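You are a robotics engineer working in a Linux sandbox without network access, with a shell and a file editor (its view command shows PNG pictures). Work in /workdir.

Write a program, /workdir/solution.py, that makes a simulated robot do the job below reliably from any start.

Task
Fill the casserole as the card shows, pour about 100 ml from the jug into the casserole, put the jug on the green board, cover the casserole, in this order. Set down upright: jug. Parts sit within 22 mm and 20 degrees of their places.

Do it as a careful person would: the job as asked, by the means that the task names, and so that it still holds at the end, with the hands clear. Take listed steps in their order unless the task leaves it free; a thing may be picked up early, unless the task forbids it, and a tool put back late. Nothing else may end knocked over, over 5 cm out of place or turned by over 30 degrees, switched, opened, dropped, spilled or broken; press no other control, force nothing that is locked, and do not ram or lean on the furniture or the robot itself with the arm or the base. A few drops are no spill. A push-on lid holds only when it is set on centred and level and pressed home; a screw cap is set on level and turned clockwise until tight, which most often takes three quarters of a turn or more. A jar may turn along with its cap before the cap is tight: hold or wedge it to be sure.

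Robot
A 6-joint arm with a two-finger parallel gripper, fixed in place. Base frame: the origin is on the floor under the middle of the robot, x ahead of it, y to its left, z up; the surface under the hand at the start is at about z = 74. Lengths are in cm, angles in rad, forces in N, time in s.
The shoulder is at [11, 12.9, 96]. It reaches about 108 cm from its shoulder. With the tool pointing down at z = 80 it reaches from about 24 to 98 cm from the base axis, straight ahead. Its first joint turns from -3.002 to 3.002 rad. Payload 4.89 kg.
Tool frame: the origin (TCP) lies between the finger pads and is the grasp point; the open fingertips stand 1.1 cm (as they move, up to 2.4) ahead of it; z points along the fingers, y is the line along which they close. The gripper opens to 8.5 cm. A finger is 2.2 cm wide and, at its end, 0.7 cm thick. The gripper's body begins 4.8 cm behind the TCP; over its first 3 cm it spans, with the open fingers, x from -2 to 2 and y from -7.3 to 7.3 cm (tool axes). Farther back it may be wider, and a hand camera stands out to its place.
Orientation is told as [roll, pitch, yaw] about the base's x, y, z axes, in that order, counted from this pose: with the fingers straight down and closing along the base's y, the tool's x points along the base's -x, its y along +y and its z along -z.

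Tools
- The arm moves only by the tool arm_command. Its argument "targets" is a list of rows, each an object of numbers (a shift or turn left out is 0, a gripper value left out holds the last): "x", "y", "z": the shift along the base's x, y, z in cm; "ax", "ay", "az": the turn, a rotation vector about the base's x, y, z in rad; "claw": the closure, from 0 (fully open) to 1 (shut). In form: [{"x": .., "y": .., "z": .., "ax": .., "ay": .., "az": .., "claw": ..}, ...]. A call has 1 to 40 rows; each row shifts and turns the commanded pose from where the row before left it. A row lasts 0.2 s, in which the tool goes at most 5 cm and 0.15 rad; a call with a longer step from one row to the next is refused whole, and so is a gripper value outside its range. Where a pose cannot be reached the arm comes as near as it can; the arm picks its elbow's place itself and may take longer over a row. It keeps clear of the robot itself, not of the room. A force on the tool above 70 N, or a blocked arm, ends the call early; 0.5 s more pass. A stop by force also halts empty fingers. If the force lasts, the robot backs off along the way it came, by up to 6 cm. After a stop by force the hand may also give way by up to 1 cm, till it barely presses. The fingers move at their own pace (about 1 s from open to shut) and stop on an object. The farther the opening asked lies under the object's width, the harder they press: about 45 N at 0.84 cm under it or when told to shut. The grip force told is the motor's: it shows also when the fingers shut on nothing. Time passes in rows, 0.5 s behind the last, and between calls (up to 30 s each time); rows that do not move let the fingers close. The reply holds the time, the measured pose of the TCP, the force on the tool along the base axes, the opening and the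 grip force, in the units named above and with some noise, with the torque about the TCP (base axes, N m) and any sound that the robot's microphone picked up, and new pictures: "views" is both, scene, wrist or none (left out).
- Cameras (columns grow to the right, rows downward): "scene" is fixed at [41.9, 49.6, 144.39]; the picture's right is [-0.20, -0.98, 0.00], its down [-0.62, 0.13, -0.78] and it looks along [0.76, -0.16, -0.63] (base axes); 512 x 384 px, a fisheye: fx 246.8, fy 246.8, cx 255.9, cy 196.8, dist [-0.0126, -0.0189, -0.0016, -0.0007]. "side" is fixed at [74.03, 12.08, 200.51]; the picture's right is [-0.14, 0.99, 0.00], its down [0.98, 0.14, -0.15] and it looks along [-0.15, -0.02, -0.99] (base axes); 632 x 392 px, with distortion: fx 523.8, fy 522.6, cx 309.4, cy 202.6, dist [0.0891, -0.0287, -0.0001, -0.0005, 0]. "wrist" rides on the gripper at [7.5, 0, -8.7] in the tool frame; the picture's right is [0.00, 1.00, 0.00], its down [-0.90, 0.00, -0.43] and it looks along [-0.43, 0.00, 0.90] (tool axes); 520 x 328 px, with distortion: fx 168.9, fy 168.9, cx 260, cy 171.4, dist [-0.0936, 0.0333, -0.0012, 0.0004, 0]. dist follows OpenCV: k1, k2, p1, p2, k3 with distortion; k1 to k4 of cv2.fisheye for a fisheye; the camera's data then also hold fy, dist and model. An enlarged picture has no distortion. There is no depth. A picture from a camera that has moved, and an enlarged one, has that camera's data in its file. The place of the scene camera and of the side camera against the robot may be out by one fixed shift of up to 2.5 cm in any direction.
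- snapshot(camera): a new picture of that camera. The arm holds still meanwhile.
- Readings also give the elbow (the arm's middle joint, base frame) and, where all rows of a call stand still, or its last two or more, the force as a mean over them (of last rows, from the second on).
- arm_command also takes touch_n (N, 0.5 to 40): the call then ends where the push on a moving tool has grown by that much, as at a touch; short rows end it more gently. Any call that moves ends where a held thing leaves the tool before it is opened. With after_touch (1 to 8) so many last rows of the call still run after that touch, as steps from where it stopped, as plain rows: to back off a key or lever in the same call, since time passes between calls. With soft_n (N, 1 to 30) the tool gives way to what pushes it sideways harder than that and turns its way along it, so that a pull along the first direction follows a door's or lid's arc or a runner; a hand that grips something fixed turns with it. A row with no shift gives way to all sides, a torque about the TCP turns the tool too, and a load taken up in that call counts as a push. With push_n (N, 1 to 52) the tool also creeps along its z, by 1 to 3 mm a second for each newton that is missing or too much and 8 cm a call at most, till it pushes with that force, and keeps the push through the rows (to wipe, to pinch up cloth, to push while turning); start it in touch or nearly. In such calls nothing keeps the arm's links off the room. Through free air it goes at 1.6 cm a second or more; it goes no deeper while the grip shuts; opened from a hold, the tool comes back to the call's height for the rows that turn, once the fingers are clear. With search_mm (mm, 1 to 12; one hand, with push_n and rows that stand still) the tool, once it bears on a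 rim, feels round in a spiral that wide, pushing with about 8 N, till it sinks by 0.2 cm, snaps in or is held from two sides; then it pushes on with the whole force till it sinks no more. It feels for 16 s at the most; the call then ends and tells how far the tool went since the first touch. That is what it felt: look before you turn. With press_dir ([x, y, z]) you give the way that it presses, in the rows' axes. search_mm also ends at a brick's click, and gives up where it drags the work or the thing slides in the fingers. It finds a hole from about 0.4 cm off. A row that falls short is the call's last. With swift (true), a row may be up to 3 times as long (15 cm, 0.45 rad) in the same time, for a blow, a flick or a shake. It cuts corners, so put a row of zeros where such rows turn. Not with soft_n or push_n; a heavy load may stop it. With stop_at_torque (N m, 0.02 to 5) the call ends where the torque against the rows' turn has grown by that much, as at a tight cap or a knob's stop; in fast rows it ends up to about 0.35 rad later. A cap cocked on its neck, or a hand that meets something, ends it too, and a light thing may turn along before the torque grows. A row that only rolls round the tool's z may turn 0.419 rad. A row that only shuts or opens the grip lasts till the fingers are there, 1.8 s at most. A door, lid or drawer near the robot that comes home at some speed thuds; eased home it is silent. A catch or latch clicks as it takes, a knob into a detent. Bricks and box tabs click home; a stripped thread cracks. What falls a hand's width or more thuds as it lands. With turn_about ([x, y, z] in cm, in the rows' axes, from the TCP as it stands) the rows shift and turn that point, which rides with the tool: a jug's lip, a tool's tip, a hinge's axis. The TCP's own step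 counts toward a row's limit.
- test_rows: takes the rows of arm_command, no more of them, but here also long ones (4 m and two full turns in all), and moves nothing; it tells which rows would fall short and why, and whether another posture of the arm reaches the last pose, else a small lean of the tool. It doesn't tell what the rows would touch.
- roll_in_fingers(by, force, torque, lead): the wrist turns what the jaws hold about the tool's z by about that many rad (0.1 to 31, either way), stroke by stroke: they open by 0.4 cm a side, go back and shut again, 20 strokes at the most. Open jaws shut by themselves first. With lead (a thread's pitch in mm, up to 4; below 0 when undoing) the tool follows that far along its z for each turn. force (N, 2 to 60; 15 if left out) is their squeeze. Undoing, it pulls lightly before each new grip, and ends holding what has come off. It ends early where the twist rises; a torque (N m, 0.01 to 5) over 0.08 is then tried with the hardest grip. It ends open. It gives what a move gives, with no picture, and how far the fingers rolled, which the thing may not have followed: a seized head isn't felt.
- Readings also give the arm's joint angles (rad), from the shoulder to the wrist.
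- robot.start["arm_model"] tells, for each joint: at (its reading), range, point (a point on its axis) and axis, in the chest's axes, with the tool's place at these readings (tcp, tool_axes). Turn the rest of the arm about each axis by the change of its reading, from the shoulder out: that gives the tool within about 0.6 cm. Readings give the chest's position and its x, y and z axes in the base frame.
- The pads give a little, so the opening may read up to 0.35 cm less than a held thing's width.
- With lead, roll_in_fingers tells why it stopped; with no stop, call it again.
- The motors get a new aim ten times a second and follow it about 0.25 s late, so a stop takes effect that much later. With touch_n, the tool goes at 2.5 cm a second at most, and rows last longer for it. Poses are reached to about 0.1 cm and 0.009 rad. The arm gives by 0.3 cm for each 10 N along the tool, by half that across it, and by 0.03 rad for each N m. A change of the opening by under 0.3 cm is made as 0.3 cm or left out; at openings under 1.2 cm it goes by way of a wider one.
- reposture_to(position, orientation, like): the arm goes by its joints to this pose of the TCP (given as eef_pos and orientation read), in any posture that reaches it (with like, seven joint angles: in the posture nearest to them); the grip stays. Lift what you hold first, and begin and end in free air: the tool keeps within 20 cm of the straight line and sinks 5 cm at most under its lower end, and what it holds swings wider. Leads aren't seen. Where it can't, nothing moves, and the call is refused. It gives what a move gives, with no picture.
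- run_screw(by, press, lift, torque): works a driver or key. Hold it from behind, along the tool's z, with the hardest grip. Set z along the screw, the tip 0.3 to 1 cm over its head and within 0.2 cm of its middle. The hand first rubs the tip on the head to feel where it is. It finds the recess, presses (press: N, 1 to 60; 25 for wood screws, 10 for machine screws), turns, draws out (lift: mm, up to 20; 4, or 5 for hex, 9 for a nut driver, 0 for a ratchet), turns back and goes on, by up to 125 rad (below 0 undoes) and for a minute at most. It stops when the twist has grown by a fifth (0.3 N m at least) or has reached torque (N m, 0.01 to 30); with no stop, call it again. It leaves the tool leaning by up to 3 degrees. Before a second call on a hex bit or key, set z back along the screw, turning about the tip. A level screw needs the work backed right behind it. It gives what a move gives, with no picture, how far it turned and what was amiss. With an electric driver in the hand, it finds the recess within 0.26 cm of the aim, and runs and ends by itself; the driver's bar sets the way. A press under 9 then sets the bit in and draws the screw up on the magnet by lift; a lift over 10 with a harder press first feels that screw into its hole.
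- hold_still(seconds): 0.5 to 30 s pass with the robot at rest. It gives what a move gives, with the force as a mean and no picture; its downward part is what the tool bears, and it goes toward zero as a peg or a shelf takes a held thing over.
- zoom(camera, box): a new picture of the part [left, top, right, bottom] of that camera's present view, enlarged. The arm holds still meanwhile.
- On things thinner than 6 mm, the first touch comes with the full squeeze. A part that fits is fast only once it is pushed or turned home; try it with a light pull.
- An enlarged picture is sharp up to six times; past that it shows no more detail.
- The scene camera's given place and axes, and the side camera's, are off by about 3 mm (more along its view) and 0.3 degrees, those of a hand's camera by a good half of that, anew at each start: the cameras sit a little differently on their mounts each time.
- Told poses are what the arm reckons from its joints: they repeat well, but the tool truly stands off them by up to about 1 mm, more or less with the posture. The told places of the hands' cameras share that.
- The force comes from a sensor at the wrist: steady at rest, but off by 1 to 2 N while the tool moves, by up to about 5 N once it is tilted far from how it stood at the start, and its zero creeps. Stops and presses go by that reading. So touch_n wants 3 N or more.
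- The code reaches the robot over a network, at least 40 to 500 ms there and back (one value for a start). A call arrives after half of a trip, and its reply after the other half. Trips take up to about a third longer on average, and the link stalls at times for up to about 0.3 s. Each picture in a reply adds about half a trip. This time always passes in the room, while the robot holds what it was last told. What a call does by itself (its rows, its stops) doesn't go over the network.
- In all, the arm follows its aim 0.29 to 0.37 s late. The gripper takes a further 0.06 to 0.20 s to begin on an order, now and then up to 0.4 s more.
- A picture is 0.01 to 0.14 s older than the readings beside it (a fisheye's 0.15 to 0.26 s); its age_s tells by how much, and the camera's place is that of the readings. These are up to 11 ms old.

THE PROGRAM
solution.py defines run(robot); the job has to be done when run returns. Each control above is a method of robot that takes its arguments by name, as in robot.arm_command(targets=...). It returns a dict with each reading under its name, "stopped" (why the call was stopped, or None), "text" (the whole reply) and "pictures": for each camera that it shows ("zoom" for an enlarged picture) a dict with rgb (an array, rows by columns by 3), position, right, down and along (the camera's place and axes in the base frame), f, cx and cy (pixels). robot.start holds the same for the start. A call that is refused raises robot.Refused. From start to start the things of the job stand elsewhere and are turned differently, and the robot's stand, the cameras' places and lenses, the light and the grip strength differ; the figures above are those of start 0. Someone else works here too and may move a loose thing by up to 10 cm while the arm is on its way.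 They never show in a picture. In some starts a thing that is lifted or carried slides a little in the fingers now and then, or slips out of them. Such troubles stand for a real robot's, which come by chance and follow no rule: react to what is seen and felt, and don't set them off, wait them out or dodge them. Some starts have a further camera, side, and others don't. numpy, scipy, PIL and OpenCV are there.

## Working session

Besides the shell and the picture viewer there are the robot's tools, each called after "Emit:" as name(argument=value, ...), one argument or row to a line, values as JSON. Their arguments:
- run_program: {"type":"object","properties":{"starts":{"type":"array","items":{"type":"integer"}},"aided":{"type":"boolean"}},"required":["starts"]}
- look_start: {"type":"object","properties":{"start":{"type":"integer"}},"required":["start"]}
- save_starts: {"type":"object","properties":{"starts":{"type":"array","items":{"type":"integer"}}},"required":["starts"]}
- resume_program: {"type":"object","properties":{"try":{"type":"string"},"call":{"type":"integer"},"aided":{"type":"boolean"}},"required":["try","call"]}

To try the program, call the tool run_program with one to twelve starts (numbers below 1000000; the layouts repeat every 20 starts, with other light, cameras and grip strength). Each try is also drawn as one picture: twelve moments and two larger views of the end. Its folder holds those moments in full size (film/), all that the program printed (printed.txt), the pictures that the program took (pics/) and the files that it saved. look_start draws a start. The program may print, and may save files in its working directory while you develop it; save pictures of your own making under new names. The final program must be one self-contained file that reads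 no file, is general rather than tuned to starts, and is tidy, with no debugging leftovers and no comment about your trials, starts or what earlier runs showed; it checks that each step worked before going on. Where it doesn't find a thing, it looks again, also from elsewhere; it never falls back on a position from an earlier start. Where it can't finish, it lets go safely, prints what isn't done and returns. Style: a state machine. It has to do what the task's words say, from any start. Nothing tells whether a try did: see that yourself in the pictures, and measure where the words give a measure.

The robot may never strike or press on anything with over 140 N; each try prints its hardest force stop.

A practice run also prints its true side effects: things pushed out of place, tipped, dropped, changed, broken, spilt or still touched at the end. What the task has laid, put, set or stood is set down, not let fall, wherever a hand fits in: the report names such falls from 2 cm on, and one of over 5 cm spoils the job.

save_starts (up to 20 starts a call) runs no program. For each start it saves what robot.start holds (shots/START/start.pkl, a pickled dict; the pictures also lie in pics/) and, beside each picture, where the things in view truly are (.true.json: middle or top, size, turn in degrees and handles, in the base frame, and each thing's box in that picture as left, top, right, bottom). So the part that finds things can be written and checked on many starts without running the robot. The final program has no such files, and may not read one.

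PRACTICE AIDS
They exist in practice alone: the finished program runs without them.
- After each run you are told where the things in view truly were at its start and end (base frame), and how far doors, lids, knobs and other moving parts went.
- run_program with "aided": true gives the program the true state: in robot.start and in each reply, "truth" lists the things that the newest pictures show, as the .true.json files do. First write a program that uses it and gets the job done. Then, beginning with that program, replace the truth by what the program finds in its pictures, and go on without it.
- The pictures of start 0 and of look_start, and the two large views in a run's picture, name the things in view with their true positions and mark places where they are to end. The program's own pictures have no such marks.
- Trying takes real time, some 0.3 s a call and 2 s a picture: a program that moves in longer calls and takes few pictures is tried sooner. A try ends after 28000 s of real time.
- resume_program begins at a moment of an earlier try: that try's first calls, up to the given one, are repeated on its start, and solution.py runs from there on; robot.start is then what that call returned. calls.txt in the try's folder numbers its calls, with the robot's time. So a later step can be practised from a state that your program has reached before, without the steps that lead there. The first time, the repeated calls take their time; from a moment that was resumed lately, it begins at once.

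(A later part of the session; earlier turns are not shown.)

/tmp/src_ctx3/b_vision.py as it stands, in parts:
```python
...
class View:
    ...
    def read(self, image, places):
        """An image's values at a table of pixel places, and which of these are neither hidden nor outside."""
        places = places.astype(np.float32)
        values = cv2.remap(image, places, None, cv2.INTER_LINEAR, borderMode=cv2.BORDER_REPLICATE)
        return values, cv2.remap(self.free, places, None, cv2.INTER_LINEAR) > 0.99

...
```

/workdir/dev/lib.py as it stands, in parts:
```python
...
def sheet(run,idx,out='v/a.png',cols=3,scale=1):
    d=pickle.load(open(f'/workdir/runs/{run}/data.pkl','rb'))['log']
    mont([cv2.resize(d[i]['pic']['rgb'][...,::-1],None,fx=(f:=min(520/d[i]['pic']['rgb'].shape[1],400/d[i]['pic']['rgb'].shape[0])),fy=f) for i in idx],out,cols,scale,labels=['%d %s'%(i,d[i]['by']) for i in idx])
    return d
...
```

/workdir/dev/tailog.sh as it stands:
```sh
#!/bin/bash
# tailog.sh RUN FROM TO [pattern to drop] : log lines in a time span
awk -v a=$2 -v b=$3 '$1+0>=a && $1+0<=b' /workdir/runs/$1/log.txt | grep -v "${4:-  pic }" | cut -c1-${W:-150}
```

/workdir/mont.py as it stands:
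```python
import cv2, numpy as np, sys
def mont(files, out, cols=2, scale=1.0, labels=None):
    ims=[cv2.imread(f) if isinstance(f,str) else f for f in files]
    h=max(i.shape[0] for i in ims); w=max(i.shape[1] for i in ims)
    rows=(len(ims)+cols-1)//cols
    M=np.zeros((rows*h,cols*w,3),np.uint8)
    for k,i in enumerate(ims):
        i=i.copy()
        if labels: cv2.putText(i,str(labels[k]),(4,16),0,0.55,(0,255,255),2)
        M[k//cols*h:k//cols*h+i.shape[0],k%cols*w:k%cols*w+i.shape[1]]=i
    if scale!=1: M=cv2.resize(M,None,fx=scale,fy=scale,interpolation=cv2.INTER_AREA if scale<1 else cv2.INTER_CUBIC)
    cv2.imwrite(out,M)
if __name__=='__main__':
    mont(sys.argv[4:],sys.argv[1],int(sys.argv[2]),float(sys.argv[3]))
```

```bash
cd /workdir && cat src/e_job.py | sed -n 1,360p
```

```text
# ---------------------------------------------------------------- the job

class Job:
    """The state machine: each state does one step, checks it and returns the next state."""

    def __init__(self, robot):
        self.arm, self.room = Arm(robot), Room()
        self.tries, self.failed = Counter(), []
        self.held = self.taken = self.move = None
        self.first_ml, self.levels = None, []
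        self.sag = self.tilt = 0.0
        self.surveyed = self.counted = self.inspected = self.poured = self.jug_put = self.covered = False

    def attempt(self, what, most):
        self.tries[what] += 1
        if self.tries[what] > most:
            raise Unfinished(f'could not {what}')
        return self.tries[what]

    def missing(self):
        return [place for place in RECIPE if place not in self.room.filled]

    def decide(self):
        if self.held == 'jug':
            return self.put_jug if self.poured else self.gauge_wine
        if self.held == 'lid':
            return self.cover
        if self.held:
            return self.set_aside if self.move.put else self.place_piece
        if not self.surveyed:
            return self.find_casserole
        if any(piece.tilt is None for piece in self.room.loose):
            return self.examine_piece
        if self.missing():
            return self.choose_piece if self.counted else self.count_pieces
        if not self.inspected:
            return self.inspect_filling
        if not self.jug_put:
            return self.take_jug
        if not self.covered:
            return self.take_lid
        return self.finish

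    # ------------------------------------------------------------ moving about

    def aloft(self, pose):
        """A pose raised so that the hand and what it holds clear everything but the card."""
        hang = {'jug': JUG_GRIP + self.sag + 2.2, 'lid': KNOB_TOP + 3.5}.get(self.held, 5.5)
        return pose._replace(xyz=at(pose.xyz, max(pose.xyz[2], self.room.table + POT_HEIGHT + hang)))

    def load(self):
        """What is held, as balls in the tool frame."""
        if not self.held:
            return ()
        axes = tool_axes(self.taken)
        if self.held == 'jug':
            return [np.r_[(2.8 - JUG_GRIP - self.sag) * UP @ axes, 3.0]]
        if self.held == 'lid':
            return [np.r_[point @ axes, 1.5] for point in circle((0, 0), -KNOB_UNDER, LID_OUTER - 1.3, 24)]
        length, radius = self.held.half
        return [[side * (length - radius), 0, 3.3 - radius, radius] for side in (1, -1)]

    def clear(self, pose):
        """Whether the hand can stand in a pose with room to spare."""
        arm = self.arm
        return arm.reaches(pose) and self.room.gap(arm.balls(pose, arm.opening, self.load())) > 1.5

    def travel(self, goal, width=None):
        """Rise if need be, go across by a way that clears the things, and come down on a pose."""
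        arm, room = self.arm, self.room
        first, last = self.aloft(arm.pose), self.aloft(goal)
        middle = between(first, last, 0.5)
        inward = 0.3 * UP - heading(arm.azimuth(middle.xyz))
        ways = [[first, last]] + [[first, shifted(middle, pull * inward), last] for pull in (6, 12, 20)]
        ways += [[first, shifted(middle, 8 * UP)._replace(pitch=middle.pitch if self.held in ('jug', 'lid') else 0.0), last]]

        def flaws(way):
            poses = [first] + path(way, 4.5)
            gaps = [room.gap(arm.balls(pose, max(arm.width, width or 0), self.load())) for pose in poses]
            return max(min(1.2, gaps[0], gaps[-1]) - 0.1 - min(gaps), 0), not arm.reaches(*poses[1:-1])

        way = ways[0] if not any(flaws(ways[0])) else min(ways, key=flaws)
        way = [pose for pose, before in zip(way, [arm.pose] + way) if np.linalg.norm(pose.xyz - before.xyz) > 0.2]
        careful = self.held in ('jug', 'lid')
        arm.move(*way, goal, step=3.5 if careful else 4.5, width=width, gently=careful)

    def look_from(self, xy, rise, back, pitch=0.0, yaw=None):
        """Bring the camera over a place, or as near as there is room, the fingers wide open if they are empty."""
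        arm, room = self.arm, self.room
        poses = [arm.overhead(xy, room.table + rise, back + more, pitch, yaw) for more in (0, 4, 8, 12, 16)]
        self.travel(next(filter(self.clear, poses), poses[0]), None if self.held else arm.opening)

    def lookouts(self, *shifts):
        """Views of the table from high over the casserole, shifted to its right and towards the card."""
        pot = self.room.pot
        for right, ahead in shifts:
            self.look_from(pot.xy + (turn(pot.yaw * UP) @ [right, ahead, 0])[:2], 50, 8)
            yield self.arm.overview()

    def keep_hold(self):
        if not self.arm.holds():
            raise Disturbed('what was held has left the fingers')

    # ------------------------------------------------------------ finding the way about

    def find_casserole(self):
        arm, room = self.arm, self.room
        self.attempt('find the casserole', 6)
        here = Pose(at(arm.pose.xyz, max(arm.pose.xyz[2], room.table + 34)), arm.pose.yaw)
        poses = [here] + [here._replace(yaw=arm.azimuth(here.xyz) + side, pitch=0.3) for side in (0.9, 0, -0.9)]
        poses += [Pose(at(arm.base + 52 * heading(yaw), room.table + 44), yaw, 0.2) for yaw in (-0.3, -0.9, 0.2)]
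        for pose in filter(self.clear, poses):
            self.travel(pose)
            for xy in spot_pot(arm.overview(), room.table):
                pot = fit_pot(arm.look(circle(xy, room.table + 6, 20)), xy, room.table, 2.5, 1.0)
                if pot.quality > 0.7 and self.measure_casserole(pot.xy):
                    return self.decide if self.surveyed else self.find_card
        return self.find_casserole

    def measure_casserole(self, xy):
        """Take the casserole's place and turn from above. Tells whether it was there."""
        arm, room = self.arm, self.room
        for aside in (0, 0.6):
            self.look_from(xy, 40, 8, yaw=arm.azimuth(xy) + aside)
            view = arm.look(circle(xy, room.table + 4, 24))
            pot = fit_pot(view, xy, room.table, 2.5, 0.0 if self.surveyed else 2.0)
            if pot.quality > 0.7 and pot.yaw is not None:
                right = (room.card.yaw if room.card else arm.azimuth(pot.xy)) - np.pi / 2
                room.pot = pot._replace(yaw=right + wrap(pot.yaw - right, np.pi))
                arm.grey = table_grey(view, pot, arm.grey)
                return True
        return False

    def find_card(self):
        room = self.room
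        for back, aside in ((10, 0), (16, 0.3), (6, -0.3)):
            self.look_from(room.pot.xy, 40, back, 0.3, room.pot.yaw + np.pi / 2 + aside)
            card = find_card(self.arm.overview(), room.pot)
            if card and card.quality > 0.6:
                room.card = card
                return self.feel_floor
        return self.find_casserole

    def feel_floor(self):
        """Take the table's height from a touch on the floor of the empty casserole."""
        arm, room = self.arm, self.room
        expected = Pose(at(room.pot.xy, room.pot.z + POT_FLOOR + fingertip(2.0)), arm.pose.yaw)
        self.travel(self.aloft(expected), 2.0)
        if not self.casserole_in_place():
            return self.find_casserole
        arm.move(shifted(expected, 2.0 * UP), step=3.5)
        touched = arm.feel(shifted(expected, -2 * UP))
        table = arm.pose.xyz[2] - fingertip(arm.width) - POT_FLOOR
        if not touched or abs(table - room.pot.z) > 1.8:
            raise Disturbed('the floor of the casserole is not where it was seen')
        room.table, room.pot = table, room.pot._replace(z=table)
        return self.calibrate

    def calibrate(self):
        """Take the camera's offset on its mount from two views of the rim, with the hand turned either way."""
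        arm, room = self.arm, self.room
        rows, seen = [], []
        for aside in (-1.5, 1.5):
            self.look_from(room.pot.xy, 32, 0, yaw=arm.azimuth(room.pot.xy) + aside)
            pot = fit_pot(arm.look(circle(room.pot.xy, room.table + POT_HEIGHT, 16)), room.pot.xy, room.table, 1.2, 1.0)
            if pot.quality < 0.7:
                return self.find_casserole
            rows.append(np.c_[np.eye(3)[:, :2], arm.axes])
            seen.append(at(pot.xy, pot.z - room.table))
        solved = np.linalg.lstsq(np.vstack(rows), np.concatenate(seen), rcond=None)[0]
        arm.trim -= np.clip(solved[2:], -0.6, 0.6)
        room.pot, self.surveyed = room.pot._replace(xy=solved[:2]), True
        return self.decide

    def casserole_in_place(self):
        pot = track_pot(self.arm.overview(), self.room.pot)
        return bool(pot) and distance(pot.xy, self.room.pot.xy) < 1.0

    def survey_board(self):
        """Take the board's place from above. Gives the view."""
        arm, room = self.arm, self.room
        searched = (find_board(view, room.table) for view in self.lookouts((0, 0), (25, -8), (45, -15), (-20, -10)))
        for board in itertools.chain([room.board], searched):
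            for back in (10, 4):
                if board:
                    self.look_from(board.xy, 42, back, -0.05)
                    view = arm.look(circle(board.xy, room.table + 2, 25))
                    board = find_board(view, room.table)
                if board and board.quality > 0.8:
                    room.board = board
                    return view
        raise Unfinished('could not find the board')

    # ------------------------------------------------------------ keeping track of the pieces

    def note_pieces(self, view, xy, half, kinds=KINDS, most=None):
        """Renew the list of loose pieces for a round part of the room; those that are new there may have tipped over."""
        room, inside = self.room, self.room.in_pot(xy)
        goals = [room.goal(place) for place in room.filled]
        known = [piece for piece in room.loose
                 if distance(piece.xy, xy) < half and room.in_pot(piece.xy) == inside and piece.kind in kinds]
        seen = [piece for piece in find_pieces(view, xy, half, room.ground, kinds)
                if room.in_pot(piece.xy) == inside and not room.on_card(piece.xy)
                and all(distance(piece.xy, goal.xy) > 2 for goal in goals if goal.kind in alike(piece.kind))]
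        room.loose = [piece for piece in room.loose if not any(piece is old for old in known)]
        for piece in seen[:most]:
            old = next((old for old in known if old.kind in alike(piece.kind) and distance(old.xy, piece.xy) < 0.7), None)
            if self.move and piece.kind in TUMBLERS and not inside:
                piece = old or piece._replace(tilt=None)
            room.loose.append(piece)

    def lacking(self):
        """The kinds of which fewer are known to lie about than are still needed."""
        spare = Counter(piece.kind.colour for piece in self.room.loose)
        spare.subtract(place.kind.colour for place in self.missing())
        return [kind for kind in KINDS if spare[kind.colour] < 0]

    def count_pieces(self):
        """Look for the pieces on the board and, if some are lacking or one could not be placed, in the casserole."""
        room = self.room
        self.note_pieces(self.survey_board(), room.board.xy, 26)
        if self.move and (self.lacking() or self.tries[f'place {name_of(self.missing()[0])}']):
            self.look_into_casserole()
        self.counted = True
        return self.decide

    def search_piece(self):
        """Look for the next piece again, each time from somewhere else, and farther afield."""
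        arm, room, place = self.arm, self.room, self.missing()[0]
        tries, kinds = self.attempt(f'find {name_of(place)}', 12), alike(place.kind)
        if tries % 6 == 1:
            self.look_from(room.board.xy, 32, 6, -0.05, arm.azimuth(room.board.xy) + (0.7 if tries > 6 else -0.7))
            self.note_pieces(arm.look(circle(room.board.xy, room.table + 2, 24)), room.board.xy, 26, kinds)
            doubted = [kind for kind in kinds if kind is not place.kind]
            room.loose = [piece._replace(tilt=None) if piece.kind in doubted else piece for piece in room.loose]
        elif tries % 6 == 2:
            self.look_into_casserole()
        else:
            view = next(self.lookouts([(-22, -10), None, None, (22, -18), (62, -10), (0, -25)][tries % 6]))
            self.note_pieces(view, view.eye[:2] + 8 * heading(arm.pose.yaw)[:2], 30, kinds, most=3)
        return self.decide

    def examine_piece(self):
        """Find out from three sides how a piece lies that may have tipped over."""
        arm, room = self.arm, self.room
        self.attempt('tell how the pieces lie', 60)
        piece = next(piece for piece in room.loose if piece.tilt is None)
        yaw, views = arm.azimuth(piece.xy), []
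        for sides in ([1.2, 0.8, 0.3], [], [-1.2, -0.8, -0.3]):
            places = [piece.xy - 20 * heading(yaw + side)[:2] for side in sides]
            places += [piece.xy - back * heading(yaw)[:2] for back in (0, 6, 12, 18)]
            poses = [arm.overhead(xy, room.table + 24, yaw=yaw) for xy in places]
            self.travel(next(filter(self.clear, poses), poses[-1]), arm.opening)
            views.append(arm.look(circle(piece.xy, piece.z + 1.4, 4.5)))
        room.loose = [other for other in room.without(piece).loose if distance(other.xy, piece.xy) > 1.5]
        seen = fit_tumbled(views, piece)
        if seen and all(distance(seen.xy, other.xy) > 1.5 for other in room.loose if other.tilt is not None):
            room.loose.append(seen)
        return self.decide

    def in_place(self, view, place):
        goal = self.room.goal(place)
        seen = find_pieces(view, goal.xy, 3, lambda kind, xy: goal.z, alike(place.kind))
        return any(distance(piece.xy, goal.xy) < IN_PLACE for piece in seen)

    def look_into_casserole(self):
        """Strike off the places that are not filled as they should be, and note the pieces that lie astray."""
        arm, room = self.arm, self.room
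        topped = any(place.rise for place in room.filled)
        doubted = [place for place in room.filled if place.kind is not BEEF or not topped]
        for back, aside in ((6, 0.7), (6, -0.7), (1, 0)):
            self.look_from(room.pot.xy, 31, back, -0.15, arm.azimuth(room.pot.xy) + aside)
            view = arm.look(circle(room.pot.xy, room.table + 6, 15))
            pot = track_pot(view, room.pot)
            if not pot or distance(pot.xy, room.pot.xy) > 1.0:
                self.measure_casserole((pot or room.pot).xy)
                raise Disturbed('the casserole has moved')
            doubted = [place for place in doubted if not self.in_place(view, place)]
            if not doubted and not self.lacking():
                return
        room.filled = [place for place in room.filled if place not in doubted]
        room.loose = [piece for piece in room.loose if not room.in_pot(piece.xy)]
        self.note_pieces(view, room.pot.xy, POT_INNER, self.lacking())

    # ------------------------------------------------------------ filling

    def choose_piece(self):
        """Pick the next move: a stray in the casserole first, else the farthest piece that suits the next place."""
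        arm, room, place = self.arm, self.room, self.missing()[0]
        wanted = ([piece for piece in room.loose if room.in_pot(piece.xy)]
                  or [piece for piece in room.loose if piece.kind is place.kind])
        moves = [plan_direct(arm, room, piece, room.goal(place), self.failed)
                 for piece in wanted if piece.kind is place.kind and not piece.tilt and not room.astray(piece)]
        moves = [move for move in moves if move]
        easy = [move for move in moves if move.cost < 1.3 + 2 * abs(move.take.pitch) + 3 * abs(move.take.roll)]
        best = cheapest((move.cost - 0.05 * distance(move.piece.xy, arm.base) - 2 * move.piece.quality, move)
                        for move in easy)
        move = best[1] if best else cheapest(moves + [plan_detour(arm, room, piece, self.failed) for piece in wanted])
        if not move:
            room.loose = [piece for piece in room.loose if not any(piece is other for other in wanted)]
            return self.search_piece
        if room.astray(move.piece) and move.cost > HEMMED_IN and room.vacate_near(move.piece.xy):
            return self.choose_piece
        self.move = move
        return self.take_piece

    def sight_piece(self, piece):
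        """The piece of that colour which is seen nearest to where a piece was, or None."""
        view = self.arm.look(circle(piece.xy, piece.z + 1, piece.kind.half[0] + 5))
        seen = find_pieces(view, piece.xy, 3, lambda kind, xy: piece.z, alike(piece.kind))
        return min(seen, key=lambda other: distance(other.xy, piece.xy), default=None)

    def take_piece(self):
        arm, room, place, move = self.arm, self.room, self.missing()[0], self.move
        self.attempt(f'take {name_of(place)}', 14)
        piece, kind = move.piece, move.piece.kind
        self.travel(self.aloft(move.take), move.gape)
        room.loose = room.without(piece).loose
        if not piece.tilt and not room.astray(piece):
            seen = self.sight_piece(piece)
            if not seen or distance(seen.xy, piece.xy) > 1.2:
                raise Disturbed(f'the {kind.name} is no longer where it was')
            piece = piece._replace(xy=seen.xy, yaw=seen.yaw)
            if move.put:
                move = move._replace(take=shifted(move.take, at(piece.xy - move.piece.xy, 0)))
            else:
                move = plan_direct(arm, room, piece, room.goal(place), self.failed) or move
        self.move, self.taken = move._replace(piece=piece), move.take
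        self.failed.append((piece.xy, move.take.yaw))
        arm.move(self.aloft(move.take), width=move.gape)
        if arm.feel(move.take, step=0.5, force=4) and arm.pose.xyz[2] > move.take.xyz[2] + 0.9:
            raise Disturbed(f'the fingers met something over the {kind.name}')
        if kind not in TUMBLERS:
            seen = self.sight_piece(piece)
            if seen and distance(seen.xy, piece.xy) > 1.2:
                raise Disturbed(f'the {kind.name} has shifted between the fingers')
        arm.grip(girth(piece, move.take.yaw) - kind.squeeze)
        while arm.squeeze < 5 and arm.asked > kind.half[1]:
            arm.grip(arm.asked - 0.32)
        if not arm.holds():
            raise Disturbed(f'the fingers closed on no {kind.name}')
        self.held = kind
        self.failed.pop()
        if kind is BEEF and arm.width < height(BEEF) + 0.4:
            self.move = plan_topple(arm, room, self.move) or self.move
        arm.move(self.aloft(move.take), step=3)
        self.keep_hold()
        return self.decide

    def lower_piece(self, put):
        """Lower what is held until it touches down. Tells how much too high that was."""
        arm = self.arm
        arm.feel(shifted(put, 2.0 * UP), step=0.5, force=4)
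        for _ in range(2):
            arm.feel(shifted(put, -1.0 * UP), step=0.28)
            self.keep_hold()
            if arm.pose.xyz[2] < put.xyz[2] + 0.5:
                break
```

```bash
cd /workdir && W=200 dev/tailog.sh 032_start76 120 344 'zzz' | cut -c1-200 | head -90
```

```text
 123.4   # [ 47.42 -30.13  88.1 ] y-36 p0 r0 w4.75/4.72 0.2N [0.6 0.4 1.2] 
 123.4    pic 21 sight_piece
 123.4      find_pieces -> [carrot chunk[ 47.49 -30.1 ] z74.87 y0 q0.97]
 125.1   # [ 47.43 -30.11  88.1 ] y-36 p0 r0 w4.75/4.72 0.0N [0.7 0.6 1.1] 
 130.0   # [ 47.45 -30.05  77.56] y-36 p-0 r-0 w4.75/4.72 0.1N [ 0.5 -0.4  2. ] 
 131.5   # [ 47.45 -30.05  77.57] y-36 p-0 r-0 w2.89/2.52 9.2N [0.2 0.  2.5] 
 133.1   # [ 47.51 -30.13  88.06] y-36 p0 r0 w2.48/2.52 0.1N [ 0.1 -0.3  0.7] stopped in row 5: the held thing left the tool; the commanded pose is now the measured one
 133.1 DISTURBED the arm did not get there (stopped in row 5: the held thing left the tool; the commanded pose is now the measured one)
 133.1 STATE recover
 134.5   # [ 47.5  -30.12  88.07] y-36 p0 r0 w3.27/3.28 0.1N [ 0.4 -0.1  0.8] 
 135.6   # [ 47.5  -30.12  88.07] y-36 p0 r0 w3.27/3.28 0.1N [ 0.5 -0.2  0.7] 
 135.6 STATE decide
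 135.6 STATE count_pieces
 137.9   # [ 50.34 -16.02 106.9 ] y-20 p-3 r-0 w8.53/8.53 0.0N [ 0.6  0.5 -0.1] 
 137.9    pic 22 survey_board
 137.9      find_board -> [ 53.15 -16.91] z74.87 y53 q0.95
 137.9      find_pieces -> [potato half[ 44.75 -12.23] z74.87 y55 q0.97, carrot round[48.83 -6.83] z74.87 y0 q0.97, potato half[ 49.9  -16.06] z74.87 y148 q0.95, potato half[ 54.95 -19.96] z74.87 y74 
 145.8   # [69.36 27.69 95.28] y63 p-8 r0 w8.53/8.53 0.0N [0.6 0.3 1.2] 
 145.8    pic 23 look_into_casserole
 145.8      track_pot -> [69.37 27.54] z74.07 y-89 q1.00
 145.8      find_pieces -> [beef joint[73.04 27.84] z74.60 y89 q0.74]
 145.8      find_pieces -> [beef joint[66.17 27.64] z74.60 y91 q0.80]
 145.8      find_pieces -> [carrot chunk[77.08 32.12] z74.60 y0 q0.69]
 150.0   # [69.54 27.51 95.28] y-16 p-9 r0 w8.53/8.53 0.0N [1.3 0.2 0.8] 
 150.0    pic 24 look_into_casserole
 150.0      track_pot -> [69.37 27.54] z74.07 y-89 q1.00
 152.5   # [74.05 29.54 95.19] y24 p-8 r-0 w8.53/8.53 0.0N [0.  0.5 1.4] 
 152.5    pic 25 look_into_casserole
 152.5      track_pot -> [69.37 27.54] z74.07 y-89 q1.00
 152.5      find_pieces -> [carrot chunk[77.37 32.32] z74.60 y0 q0.72]
 152.5 STATE decide
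 152.5 STATE choose_piece
 152.5 STATE take_piece
 157.7   # [ 42.19 -26.13  88.15] y-36 p-0 r0 w4.72/4.72 0.0N [1.2 0.7 1.4] 
 157.7    pic 26 sight_piece
 157.7      find_pieces -> [carrot chunk[ 42.37 -26.23] z74.87 y0 q0.95]
 159.4   # [ 42.37 -26.24  88.05] y-36 p-0 r-0 w4.72/4.72 0.1N [0.6 0.5 1.5] 
 164.3   # [ 42.41 -26.24  77.78] y-36 p0 r0 w4.72/4.72 0.0N [0.6 0.  1.6] 
 165.8   # [ 42.41 -26.24  77.77] y-36 p0 r0 w2.83/2.52 6.1N [0.4 0.3 1.6] 
 167.6   # [ 42.33 -26.21  88.04] y-36 p0 r0 w2.83/2.52 6.1N [0.7 0.7 0.5] 
 167.6 STATE decide
 167.6 STATE place_piece
 171.9   # [73.67 35.39 87.98] y61 p0 r0 w2.83/2.52 6.2N [ 0.5 -0.6  0.6] 
 171.9    pic 27 casserole_in_place
 171.9      track_pot -> [69.37 27.54] z74.07 y-89 q0.98
 176.4   # [73.71 35.38 79.38] y61 p-0 r-0 w2.83/2.52 6.1N [0.5 0.4 1.4] 
 178.8   # [73.69 35.32 77.51] y61 p-0 r0 w2.83/2.52 6.5N [0.4 0.4 1.6] stopped in row 9: the force on the tool changed by as much as was asked; the commanded pose now lies on the row's line, as far a
 180.2   # [73.69 35.32 77.51] y61 p-0 r0 w3.56/3.53 0.0N [0.3 0.2 0.9] 
 182.1   # [73.66 35.31 88.08] y61 p-0 r0 w3.56/3.53 0.2N [1.2 0.4 0.5] 
 182.1 STATE check_piece
 182.1    pic 28 check_piece
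 182.1      find_pieces -> [carrot chunk[73.68 35.27] z74.60 y0 q0.72]
 182.1 STATE decide
 182.1 STATE choose_piece
 182.1 STATE take_piece
 186.9   # [ 40.88 -17.37  88.07] y-26 p0 r0 w4.67/4.72 0.1N [1.3 0.4 1.2] 
 186.9    pic 29 sight_piece
 186.9      find_pieces -> [carrot chunk[ 41.07 -17.3 ] z74.87 y0 q0.95]
 188.6   # [ 41.08 -17.25  88.07] y-26 p-0 r0 w4.67/4.72 0.1N [0.5 0.6 0.8] 
 193.5   # [ 41.09 -17.29  77.78] y-26 p-0 r0 w4.67/4.72 0.0N [ 0.8 -0.1  1.2] 
 195.0   # [ 41.09 -17.28  77.78] y-26 p-0 r0 w2.83/2.52 8.8N [1.  0.  1.1] 
 196.7   # [ 41.09 -17.23  88.06] y-27 p-0 r-0 w2.83/2.52 8.5N [0.7 0.3 0.6] 
 196.7 STATE decide
 196.7 STATE place_piece
 201.1   # [69.23 36.36 88.07] y91 p1 r-0 w2.83/2.52 8.3N [-0.1  0.3  0.7] 
 201.1    pic 30 casserole_in_place
 201.1      track_pot -> [69.37 27.54] z74.07 y-89 q0.98
 205.6   # [69.28 36.33 79.43] y91 p-0 r0 w2.83/2.52 8.6N [0.4 0.2 1.4] 
 208.0   # [69.21 36.41 77.52] y91 p-0 r-0 w2.83/2.52 8.8N [0.3 0.1 2. ] stopped in row 9: the force on the tool changed by as much as was asked; the commanded pose now lies on the row's line, as far 
 209.3   # [69.21 36.41 77.53] y91 p-0 r-0 w3.56/3.53 0.0N [-0.1  0.3  1.1] 
 211.3   # [69.21 36.41 88.06] y91 p-0 r-0 w3.56/3.53 0.2N [ 0.9 -0.3 -0.3] 
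 211.3 STATE check_piece
 211.3    pic 31 check_piece
 211.3      find_pieces -> [carrot round[69.28 36.73] z74.60 y0 q0.67]
 211.3 STATE decide
 211.3 STATE choose_piece
 211.3 STATE take_piece
 216.3   # [ 37.06 -22.43  88.09] y-36 p-0 r0 w4.67/4.72 0.0N [0.8 0.2 0.3] 
 216.3    pic 32 sight_piece
 216.3      find_pieces -> [carrot chunk[ 37.26 -22.35] z74.87 y0 q0.96]
 217.9   # [ 37.24 -22.28  88.01] y-35 p0 r-0 w4.67/4.72 0.1N [0.  0.4 0.7] 
 222.8   # [ 37.26 -22.34  77.76] y-35 p0 r-0 w4.67/4.72 0.1N [0.8 0.  1.4] 
 224.3   # [ 37.25 -22.33  77.76] y-36 p0 r-0 w2.83/2.52 9.5N [0.6 0.1 1.2] 
 226.1   # [ 37.25 -22.31  88.07] y-36 p-0 r0 w2.83/2.52 9.1N [-0.1  0.6  0.3] 
 226.1 STATE decide
 226.1 STATE place_piece
 230.2   # [64.81 35.11 88.09] y-59 p0 r0 w2.83/2.52 8.9N [-0.2  0.3  1. ] 
 230.2    pic 33 casserole_in_place
 230.2      track_pot -> [69.37 27.45] z74.07 y-89 q1.00
 234.7   # [64.89 35.13 79.42] y-59 p0 r0 w2.83/2.52 9.5N [ 0.6 -0.3  1.4] 
```

```bash
cd /workdir && sed -n 361,700p src/e_job.py
```

```text
        return arm.pose.xyz[2] - put.xyz[2]

    def release_piece(self):
        arm = self.arm
        arm.grip(max(arm.width + 0.7, 2 * self.held.half[1] + RELEASE))
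        self.held = None
        way_out = backed_off(arm.pose, 4) if abs(arm.pose.roll) > TOPPLE - 0.05 else arm.pose
        arm.move(way_out, self.aloft(way_out), step=3.5)

    def place_piece(self):
        arm, room, place = self.arm, self.room, self.missing()[0]
        self.attempt(f'place {name_of(place)}', 10)
        plan = plan_place(arm, room, room.goal(place), self.taken)
        if not plan:
            raise Unfinished(f'the place of {name_of(place)} is out of reach')
        put = plan[1]
        self.travel(self.aloft(put))
        self.keep_hold()
        if not self.casserole_in_place():
            return self.find_casserole
        if self.lower_piece(put) > 1.7:
            self.move = plan_aside(arm, room, self.move) or self.move._replace(put=self.taken)
            self.counted = False
            raise Disturbed(f'something is in the way of {name_of(place)}')
        self.release_piece()
        room.filled.append(place)
        return self.check_piece

    def set_aside(self):
        """Put the piece down on the board, and roll it there if the swing of the hand has not set it upright."""
        arm, move = self.arm, self.move
        self.attempt('set the pieces aside', 40)
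        self.travel(self.aloft(move.put))
        self.keep_hold()
        self.lower_piece(move.put)
        if move.drag:
            pressed = shifted(arm.pose, -0.45 * UP)
            arm.move(pressed, shifted(pressed, move.drag * heading(pressed.yaw)), step=0.3)
        self.release_piece()
        self.counted = False
        return self.decide

    def check_piece(self):
        room = self.room
        view = self.arm.look(circle(room.pot.xy, room.table + 2, 12))
        if not self.in_place(view, room.filled[-1]):
            self.look_into_casserole()
        return self.decide

    def inspect_filling(self):
        self.attempt('get the filling right', 5)
        self.room.loose = []
        self.look_into_casserole()
        if not self.missing():
            self.survey_board()
            self.inspected = True
        return self.decide

    # ------------------------------------------------------------ pouring

    def search_jug_and_lid(self):
        arm, room = self.arm, self.room
        for view in self.lookouts((-15, -8), (0, -18), (-30, -12), (25, -12)):
            for xy in spot_lid(view, room.table):
                lid = room.lid or fit_lid(arm.look(circle(xy, room.table + 2, 17)), xy, room.table)
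                room.lid = lid if lid.quality > 0.7 else None
            taken = [(room.pot.xy, POT_OUTER + 2)] + ([(room.lid.xy, LID_OUTER + 2)] if room.lid else [])
            for xy in spot_jug(view, room.table, taken):
                jug = room.jug or fit_wine(arm.look(circle(xy, room.table + 4, 10)), xy, room.table)
                room.jug = jug if jug.quality > 0.6 and not room.on_card(jug.xy) else None
            if room.jug and room.lid:
                break
        return self.decide

    def measure_jug(self, aside=0.0):
        """Take the jug's place and the direction of its handle from above. Tells whether it was there."""
        arm, room = self.arm, self.room
        xy, z = room.jug.xy, room.ground(BEEF, room.jug.xy)
        self.look_from(xy, 27, 0, -0.2, arm.azimuth(xy) + aside)
        view = arm.look(circle(xy, z + 8, 8))
        jug = fit_jug(view, fit_jug(view, xy, z, 2.5).xy, z)
        room.jug = jug if jug.quality > 0.6 else None
        return bool(room.jug)

    def take_jug(self):
        arm, room = self.arm, self.room
        tries = self.attempt('find and take the jug', 14)
        if not room.jug or not self.measure_jug(0.5 * (tries % 3 - 1) * (tries > 2)):
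            return self.search_jug_and_lid
        jug, pitches = room.jug, np.radians([45, 37, 29, 20])
        takes = (plan_jug_grasp(arm, room, jug.xy, jug.z, [jug.yaw + np.pi + off], pitches) for off in (0, 0.35, -0.35))
        take = next(filter(None, takes), None)
        if not take:
            raise Unfinished('there is no room to take the jug')
        self.travel(self.aloft(backed_off(take, 9)))
        for length in (9, 6, 3, 0):
            pose = backed_off(take, length)
            if length == 9:
                arm.move(pose, step=2.5)
            elif arm.feel(pose, step=0.5) and np.linalg.norm(arm.pose.xyz - pose.xyz) > 0.5:
                self.leave_jug(9 - length)
                raise Disturbed('the fingers met something on the way to the jug')
            view = arm.look(np.vstack([circle(jug.xy, jug.z + rise, 5) for rise in (-1, JUG_HEIGHT + 1)]))
            seen = fit_wine(view, jug.xy, jug.z)
            if seen.quality < 0.45 or distance(seen.xy, jug.xy) > 1:
                self.leave_jug(9 - length)
                raise Disturbed('the jug is no longer where it was')
            self.levels.append(wine_level(view, jug.xy, jug.z, 0.5)[1])
        arm.grip(2 * JUG_OUTER - 1.2)
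        if not arm.holds() or abs(arm.width - 2 * JUG_OUTER) > 0.5:
            self.leave_jug()
            raise Disturbed('the fingers did not close on the jug')
        self.held, self.taken, self.sag, room.jug = 'jug', take, 0.0, None
        arm.move(self.aloft(take), step=3, gently=True)
        self.keep_hold()
        return self.decide

    def leave_jug(self, length=9):
        self.arm.grip(self.arm.opening)
        self.held = None
        self.arm.move(backed_off(self.arm.pose, length), step=2)

    def left_ml(self):
        return np.median([ml for ml in self.levels if ml is not None])

    def read_held_jug(self):
        """Take the wine's level and how far the jug has slid."""
        arm = self.arm
        foot = arm.pose.xyz[2] - JUG_GRIP
        view = arm.look(np.vstack([circle(arm.pose.xyz, foot + rise, 4) for rise in (-3, JUG_HEIGHT)]))
        seen, ml = wine_level(view, arm.pose.xyz[:2], foot - self.sag, 0.75)
        self.sag = foot - seen
        self.levels.append(ml)

    def gauge_wine(self):
        """From well above the casserole: see that it is still there and how much wine is left to pour."""
        arm, room = self.arm, self.room
        tries = self.attempt('pour the wine', 12)
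        upright = plan_pour(arm, room, self.taken, self.sag)
        if not upright:
            raise Unfinished('there is no room to pour')
        over = upright._replace(xyz=at(room.pot.xy, room.table + POT_HEIGHT))
        lookouts = [shifted(over, rise * UP - back * heading(over.yaw))
                    for rise in (19, 16, 13) for back in np.roll([6, 12, 10, 8], -tries)]
        self.travel(next(filter(self.clear, lookouts), upright))
        self.keep_hold()
        self.read_held_jug()
        pot = track_pot(arm.overview(), room.pot)
        if not pot or distance(pot.xy, room.pot.xy) > 1.5:
            room.pot = pot or room.pot
            return self.gauge_wine
        clear = [ml for ml in self.levels if ml is not None]
        if not clear or len(self.levels) < 4 and (len(clear) < 2 or np.ptp(clear) > 7):
            return self.gauge_wine
        self.first_ml = self.first_ml or self.left_ml()
        self.poured = self.first_ml - self.left_ml() > POUR_ML - 6 or self.tilt >= MOST_TILT
        return self.put_jug if self.poured else self.pour

    def pour(self):
        """Tilt the jug as far as leaves the right amount in it, and bring it back."""
        arm, room = self.arm, self.room
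        upright = plan_pour(arm, room, self.taken, self.sag)
        left, aim = self.left_ml(), max(self.first_ml - POUR_ML, 0)
        lag = left - jug_holds(self.tilt) if self.tilt else 5.0
        start, most = max(tilt_for(left) - 0.12, 0), tilt_for(aim - lag)

        def tilts(first, last, step):
            count = int(abs(last - first) / step) + 2
            return [pouring(room, upright, self.sag, tilt) for tilt in np.linspace(first, last, count)]

        self.travel(pouring(room, upright, self.sag, 0))
        stopped = arm.follow(tilts(0, start, 0.06) + tilts(start, most, 0.018), rest=6)
        self.tilt, self.levels = (upright.pitch - arm.pose.pitch, []) if stopped else (most, [aim])
        stopped = arm.follow(tilts(self.tilt, 0, 0.08), rest=3) or stopped
        if stopped:
            raise Disturbed(f'the pour was cut short ({stopped})')
        self.keep_hold()
        return self.gauge_wine

    def put_jug(self):
        arm, room = self.arm, self.room
        self.attempt('put the jug on the board', 6)
        put = plan_jug_grasp(arm, room, room.board.xy, room.board.z, np.radians(np.arange(0, 360, 15)), [self.taken.pitch])
        if not put:
            raise Unfinished('there is no room to put the jug on the board')
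        lookouts = [shifted(put, 20 * UP - back * heading(put.yaw)) for back in (18, 14, 10, 5)]
        self.travel(next(filter(self.clear, lookouts), self.aloft(put)))
        self.keep_hold()
        board = track_board(arm.overview(), room.board)
        if board and distance(board.xy, room.board.xy) > 2.0:
            room.board = board
            return self.put_jug
        self.travel(self.aloft(put))
        self.read_held_jug()
        arm.move(shifted(put, (max(self.sag, 0) + 1.5) * UP), step=3, gently=True)
        if not arm.feel(shifted(put, -1.5 * UP)):
            raise Disturbed('the jug did not touch down')
        room.jug = Spot(room.board.xy, room.board.z, put.yaw + np.pi, 1.0)
        self.leave_jug()
        return self.check_jug

    def check_jug(self):
        """The jug is to stand upright in the middle of the board."""
        arm, room = self.arm, self.room
        xy, z = room.jug.xy, room.jug.z
        jug = fit_wine(arm.look(np.vstack([circle(xy, z + rise, 5) for rise in (-1, JUG_HEIGHT + 1)])), xy, z)
        self.survey_board()
        self.jug_put = jug.quality > 0.45 and distance(jug.xy, room.board.xy) < 1.8
        return self.decide

    # ------------------------------------------------------------ covering

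    def take_lid(self):
        arm, room = self.arm, self.room
        self.attempt('find and take the lid', 12)
        if not room.lid:
            return self.search_jug_and_lid
        self.look_from(room.lid.xy, room.lid.z - room.table + 29, 4)
        lid = fit_lid(arm.look(circle(room.lid.xy, room.lid.z + 2, 16)), room.lid.xy, room.lid.z)
        room.lid = lid if lid.quality > 0.7 else None
        if not room.lid:
            return self.search_jug_and_lid
        takes = (knob_pose(lid, arm.azimuth(lid.xy), lean) for lean in LEANS + (0.75,))
        take = next((take for take in takes if arm.reaches(take, shifted(take, 13 * UP))), None)
        if not take:
            raise Unfinished('the lid is out of reach')
        arm.move(shifted(take, 6 * UP), width=2 * KNOB_RADIUS + 2.5)
        for rise in (6, 2.5, 0):
            if rise < 6 and arm.feel(shifted(take, rise * UP), step=0.4) and arm.pose.xyz[2] > take.xyz[2] + rise + 0.5:
                raise Disturbed('the fingers met something over the knob')
            seen = fit_lid(arm.overview(), lid.xy, lid.z)
            if seen.quality < 0.5 or distance(seen.xy, lid.xy) > 0.7:
                raise Disturbed('the lid is no longer where it was')
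        arm.grip(2 * KNOB_RADIUS - 1.2)
        if not arm.holds() or abs(arm.width - 2 * KNOB_RADIUS) > 0.7:
            raise Disturbed('the fingers did not close on the knob')
        self.held, self.taken, room.lid = 'lid', take, None
        arm.move(self.aloft(take), step=3, gently=True)
        self.keep_hold()
        return self.cover

    def cover(self):
        arm, room = self.arm, self.room
        tries = self.attempt('put the lid on', 8)
        seat = Spot(room.pot.xy, room.table + POT_HEIGHT - LID_SKIRT, 0.0, 1.0)
        put = knob_pose(seat, arm.azimuth(seat.xy), self.taken.pitch)
        self.travel(shifted(put, (7 + 2 * tries) * UP))
        self.keep_hold()
        pot = track_pot(arm.overview(), room.pot)
        if not pot or distance(pot.xy, room.pot.xy) > 1.0:
            room.pot = pot or room.pot
            return self.cover
        arm.move(shifted(put, 2.5 * UP), step=2.5, gently=True)
        arm.feel(shifted(put, -1.5 * UP), force=5)
        if arm.pose.xyz[2] > put.xyz[2] + 0.25:
            arm.press(10, search_mm=9)
        arm.grip(2 * KNOB_RADIUS + 2.5)
        self.held, room.lid = None, seat
        arm.move(shifted(put, 6 * UP), step=2.5)
        return self.check_lid

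    def check_lid(self):
        arm, room = self.arm, self.room
        self.look_from(room.pot.xy, 40, 8)
        lid = fit_lid(arm.look(circle(room.pot.xy, room.lid.z, 19)), room.lid.xy, room.lid.z)
        self.covered = lid.quality > 0.7 and distance(lid.xy, room.pot.xy) < 0.7
        return self.decide

    def finish(self):
        print(f'Done: filled, {self.first_ml - self.left_ml():.0f} ml poured, the jug on the board, the lid on.')

    # ------------------------------------------------------------ when things go wrong

    def recover(self):
        arm, room = self.arm, self.room
        self.attempt('go on after so many upsets', 50)
        if self.held and not arm.holds():
            below = Spot(arm.pose.xyz[:2], room.table, 0.0, 0.0)
            if self.held == 'jug':
                room.jug = below
            elif self.held == 'lid':
                room.lid = below._replace(z=room.table + (POT_HEIGHT - LID_SKIRT) * room.in_pot(below.xy))
            self.held = None
        if not self.held:
            arm.grip(arm.width + 0.8)
            self.counted = False
        arm.move(self.aloft(arm.pose), step=2.5)
        return self.decide

    def give_up(self, reason):
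        """Put back what is held, take the hand clear and tell what is not done."""
        arm = self.arm
        steps = {'filling the casserole': self.inspected, 'pouring the wine': self.poured,
                 'putting the jug on the board': self.jug_put, 'covering the casserole': self.covered}
        print(f'Stopped: {reason}. Not done: {", ".join(step for step, done in steps.items() if not done)}.')
        try:
            if self.held and arm.holds():
                self.travel(shifted(self.taken, 4 * UP))
                arm.feel(shifted(self.taken, -1.0 * UP), step=0.3)
            arm.grip(arm.width + 1.5)
            self.held = None
            arm.move(self.aloft(backed_off(arm.pose, 6)), step=2.5)
        except (Disturbed, self.arm.robot.Refused) as upset:
            print(f'The hand may not be clear: {upset}.')


def run(robot):
    job = Job(robot)
    state = job.decide
    try:
        while state:
            try:
                state = state()
            except Disturbed as upset:
                print(f'Trying again: {upset}.')
                state = job.recover
    except (Unfinished, robot.Refused) as reason:
        job.give_up(reason)
```

```bash
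cd /workdir && W=260 dev/tailog.sh 032_start76 240 344 'zzz' | cut -c1-260 | head -120
```

```text
 240.6   # [64.8  35.13 88.06] y-59 p-0 r-0 w3.48/3.53 0.0N [0.5 0.8 0.6] 
 240.6 STATE check_piece
 240.6    pic 34 check_piece
 240.6      find_pieces -> [carrot chunk[64.79 35.09] z74.60 y0 q0.95]
 240.6 STATE decide
 240.6 STATE choose_piece
 240.6 STATE search_piece
 244.6   # [ 53.57 -17.79  96.94] y-60 p-3 r0 w8.53/8.53 0.0N [0.7 0.7 0.8] 
 244.6    pic 35 search_piece
 244.6      find_pieces -> [carrot round[ 64.07 -18.43] z74.87 y0 q0.95, carrot round[48.75 -6.91] z74.87 y0 q0.86]
 244.6 STATE decide
 244.6 STATE examine_piece
 247.3   # [ 58.79 -36.28  89.23] y-18 p-0 r-0 w8.53/8.53 0.1N [0.8 0.5 1.5] 
 247.3    pic 36 examine_piece
 249.6   # [ 71.23 -20.64  89.25] y-18 p-0 r0 w8.53/8.53 0.0N [-0.7 -0.2  0.7] 
 249.6    pic 37 examine_piece
 251.8   # [69.98 -0.74 89.28] y-17 p-0 r-0 w8.53/8.53 0.1N [ 0.9 -0.4  1.4] 
 251.8    pic 38 examine_piece
 251.8      fit_tumbled -> carrot round[ 64.22 -18.46] z74.87 y1 q0.91
 251.8 STATE decide
 251.8 STATE examine_piece
 256.0   # [ 46.09 -25.23  89.26] y-9 p0 r0 w8.53/8.53 0.0N [0.8 0.9 1.4] 
 256.0    pic 39 examine_piece
 258.2   # [56.26 -8.05 89.28] y-9 p-0 r0 w8.53/8.53 0.0N [ 0.1 -0.4  1. ] 
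 258.2    pic 40 examine_piece
 260.5   # [52.   11.55 89.27] y-9 p0 r0 w8.53/8.53 0.1N [ 0.  -0.3  1.2] 
 260.5    pic 41 examine_piece
 260.5      fit_tumbled -> carrot round[48.89 -6.89] z74.87 y178 q0.92
 260.5 STATE decide
 260.5 STATE choose_piece
 260.5 STATE search_piece
 265.0   # [69.41 27.61 95.29] y63 p-9 r-0 w8.53/8.53 0.0N [-0.2  0.7  0.5] 
 265.0    pic 42 look_into_casserole
 265.0      track_pot -> [69.37 27.54] z74.07 y-89 q1.00
 265.0      find_pieces -> [beef joint[72.84 28.  ] z74.60 y90 q0.75]
 265.0      find_pieces -> [beef joint[66.21 27.68] z74.60 y91 q0.82]
 265.0      find_pieces -> [carrot chunk[77.08 32.12] z74.60 y0 q0.70]
 265.0      find_pieces -> [carrot round[73.95 35.76] z74.60 y0 q0.63]
 265.0      find_pieces -> [carrot round[69.38 36.81] z74.60 y0 q0.64]
 265.0      find_pieces -> [carrot round[64.74 35.74] z74.60 y0 q0.69]
 269.0   # [69.39 27.53 95.19] y-17 p-8 r-0 w8.53/8.53 0.1N [1.  0.  1.3] 
 269.0    pic 43 look_into_casserole
 269.0      track_pot -> [69.37 27.54] z74.07 y-89 q1.00
 271.5   # [74.08 29.53 95.19] y24 p-9 r0 w8.53/8.53 0.1N [ 0.5 -0.3  0.7] 
 271.5    pic 44 look_into_casserole
 271.5      track_pot -> [69.37 27.54] z74.07 y-89 q1.00
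 271.5      find_pieces -> [carrot chunk[77.12 32.09] z74.60 y0 q0.77, carrot round[64.61 35.53] z74.60 y0 q0.77, carrot chunk[73.67 35.29] z74.60 y0 q0.75, carrot round[69.29 36.72] z74.60 y0 q0.70]
 271.5 STATE decide
 271.5 STATE choose_piece
 271.5 STATE search_piece
 275.0   # [ 51.19   5.16 115.29] y7 p0 r0 w8.53/8.53 0.0N [0.7 0.4 1.1] 
 275.0    pic 45 lookouts
 275.0      find_pieces -> [carrot round[48.63 -7.06] z74.87 y0 q0.91, carrot round[ 63.93 -18.46] z74.87 y0 q0.77]
 275.0 STATE decide
 275.0 STATE choose_piece
 275.0 STATE search_piece
 278.4   # [ 60.05 -34.41 115.27] y-33 p-0 r0 w8.53/8.53 0.0N [0.5 0.  0.4] 
 278.4    pic 46 lookouts
 278.4      find_pieces -> [carrot round[48.79 -6.72] z74.87 y0 q0.91, carrot round[ 63.99 -18.52] z74.87 y0 q0.91]
 278.4 STATE decide
 278.4 STATE examine_piece
 281.5   # [ 46.12 -25.11  89.25] y-9 p0 r-0 w8.53/8.53 0.0N [0.8 0.  1.9] 
 281.5    pic 47 examine_piece
 283.8   # [56.23 -7.85 89.29] y-9 p0 r-0 w8.53/8.53 0.1N [ 0.1 -0.2  0.8] 
 283.8    pic 48 examine_piece
 286.0   # [51.93 11.63 89.17] y-9 p-0 r0 w8.53/8.53 0.0N [-0.2  0.1  1. ] 
 286.0    pic 49 examine_piece
 286.0      fit_tumbled -> carrot round[48.89 -6.88] z74.87 y55 q0.91
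 286.0 STATE decide
 286.0 STATE choose_piece
 286.0 STATE search_piece
 290.1   # [ 43.91  26.84 115.31] y35 p0 r0 w8.53/8.53 0.1N [ 0.3 -0.6  0.5] 
 290.1    pic 50 lookouts
 290.1      find_pieces -> [carrot round[65.48 35.69] z74.60 y0 q0.45]
 290.1 STATE decide
 290.1 STATE choose_piece
 290.1 STATE search_piece
 293.0   # [ 58.64  48.98 115.18] y43 p-0 r-0 w8.53/8.53 0.0N [ 0.1 -0.1  0.7] 
 293.0    pic 51 lookouts
 293.0      find_pieces -> [carrot round[64.95 34.73] z74.60 y0 q0.77, carrot round[69.66 35.99] z74.60 y0 q0.73, carrot round[77.8  31.37] z74.60 y0 q0.62, carrot round[74.35 34.73] z74.60 y0 q0.60]
 293.0 STATE decide
 293.0 STATE choose_piece
 293.0 STATE search_piece
 297.9   # [ 54.13 -16.56  96.99] y20 p-2 r0 w8.53/8.53 0.0N [0.3 0.6 0.5] 
 297.9    pic 52 search_piece
 297.9      find_pieces -> [carrot round[48.83 -6.91] z74.87 y0 q0.99, carrot round[ 64.15 -18.51] z74.87 y0 q0.97]
 297.9 STATE decide
 297.9 STATE examine_piece
 300.4   # [ 46.2  -25.32  89.27] y-9 p-0 r0 w8.53/8.53 0.1N [-0.2 -0.2  0.9] 
 300.4    pic 53 examine_piece
 302.6   # [56.29 -8.07 89.25] y-9 p-0 r0 w8.53/8.53 0.0N [-0.1 -0.3  0.7] 
 302.6    pic 54 examine_piece
 305.1   # [52.05 11.5  89.29] y-9 p0 r0 w8.53/8.53 0.1N [ 0.7 -0.1  0.5] 
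 305.1    pic 55 examine_piece
 305.1      fit_tumbled -> carrot round[48.89 -6.88] z74.87 y-2 q0.92
 305.1 STATE decide
 305.1 STATE examine_piece
 309.8   # [ 58.95 -36.38  89.28] y-18 p-0 r0 w8.53/8.53 0.1N [0.6 0.8 0.5] 
 309.8    pic 56 examine_piece
 312.0   # [ 71.32 -20.72  89.29] y-18 p-0 r-0 w8.53/8.53 0.1N [-0.1  0.5  0.1] 
 312.0    pic 57 examine_piece
 314.3   # [70.13 -0.74 89.26] y-18 p-0 r-0 w8.53/8.53 0.1N [-0.5  0.   0.6] 
 314.3    pic 58 examine_piece
 314.3      fit_tumbled -> carrot round[ 64.22 -18.46] z74.87 y24 q0.92
 314.3 STATE decide
 314.3 STATE choose_piece
 314.3 STATE search_piece
 318.8   # [69.41 27.62 95.19] y63 p-8 r-0 w8.53/8.53 0.0N [0.7 0.2 0.9] 
 318.8    pic 59 look_into_casserole
 318.8      track_pot -> [69.37 27.54] z74.07 y-89 q1.00
 318.8      find_pieces -> [beef joint[72.93 27.97] z74.60 y91 q0.75]
 318.8      find_pieces -> [beef joint[66.22 27.6 ] z74.60 y91 q0.81]
 318.8      find_pieces -> [carrot chunk[77.16 32.12] z74.60 y0 q0.70]
 318.8      find_pieces -> [carrot chunk[73.68 35.32] z74.60 y0 q0.67]
 318.8      find_pieces -> [carrot round[69.38 36.81] z74.60 y0 q0.65]
 318.8      find_pieces -> [carrot round[64.73 35.78] z74.60 y0 q0.66]
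 323.0   # [69.39 27.45 95.19] y-17 p-9 r0 w8.53/8.53 0.0N [0.3 0.1 1.3] 
 323.0    pic 60 look_into_casserole
 323.0      track_pot -> [69.37 27.54] z74.07 y-89 q1.00
 325.5   # [74.05 29.6  95.26] y23 p-9 r0 w8.53/8.53 0.1N [0.4 0.8 0.6] 
```

```bash
cd /workdir && cat > /tmp/a.py <<'E'
exec(open('dev/lib.py').read())
d=sheet('032_start76',[21,22,35,45,46,52],cols=3)
for i in (21,22,35,45,46,52):
    print(i,d[i]['t'],[(t['name'],t.get('middle') or t.get('top')) for t in d[i]['truth'] if 'chunk' in t['name']] if d[i]['truth'] else None)
E
python /tmp/a.py; ls runs/032_start76
```

```text
21 123.4 [('carrot chunk', None), ('carrot chunk', None), ('carrot chunk', None), ('carrot chunk', None), ('carrot chunk', None)]
22 137.9 [('carrot chunk', None), ('carrot chunk', None), ('carrot chunk', None), ('carrot chunk', None), ('carrot chunk', None)]
35 244.6 [('carrot chunk', None), ('carrot chunk', None), ('carrot chunk', None), ('carrot chunk', None), ('carrot chunk', None)]
45 275.0 [('carrot chunk', None), ('carrot chunk', None), ('carrot chunk', None), ('carrot chunk', None), ('carrot chunk', None)]
46 278.4 [('carrot chunk', None), ('carrot chunk', None), ('carrot chunk', None), ('carrot chunk', None), ('carrot chunk', None)]
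52 297.9 [('carrot chunk', None), ('carrot chunk', None), ('carrot chunk', None), ('carrot chunk', None), ('carrot chunk', None)]
calls.txt
data.pkl
film
film.png
log.txt
pics
printed.txt
solution.py
```

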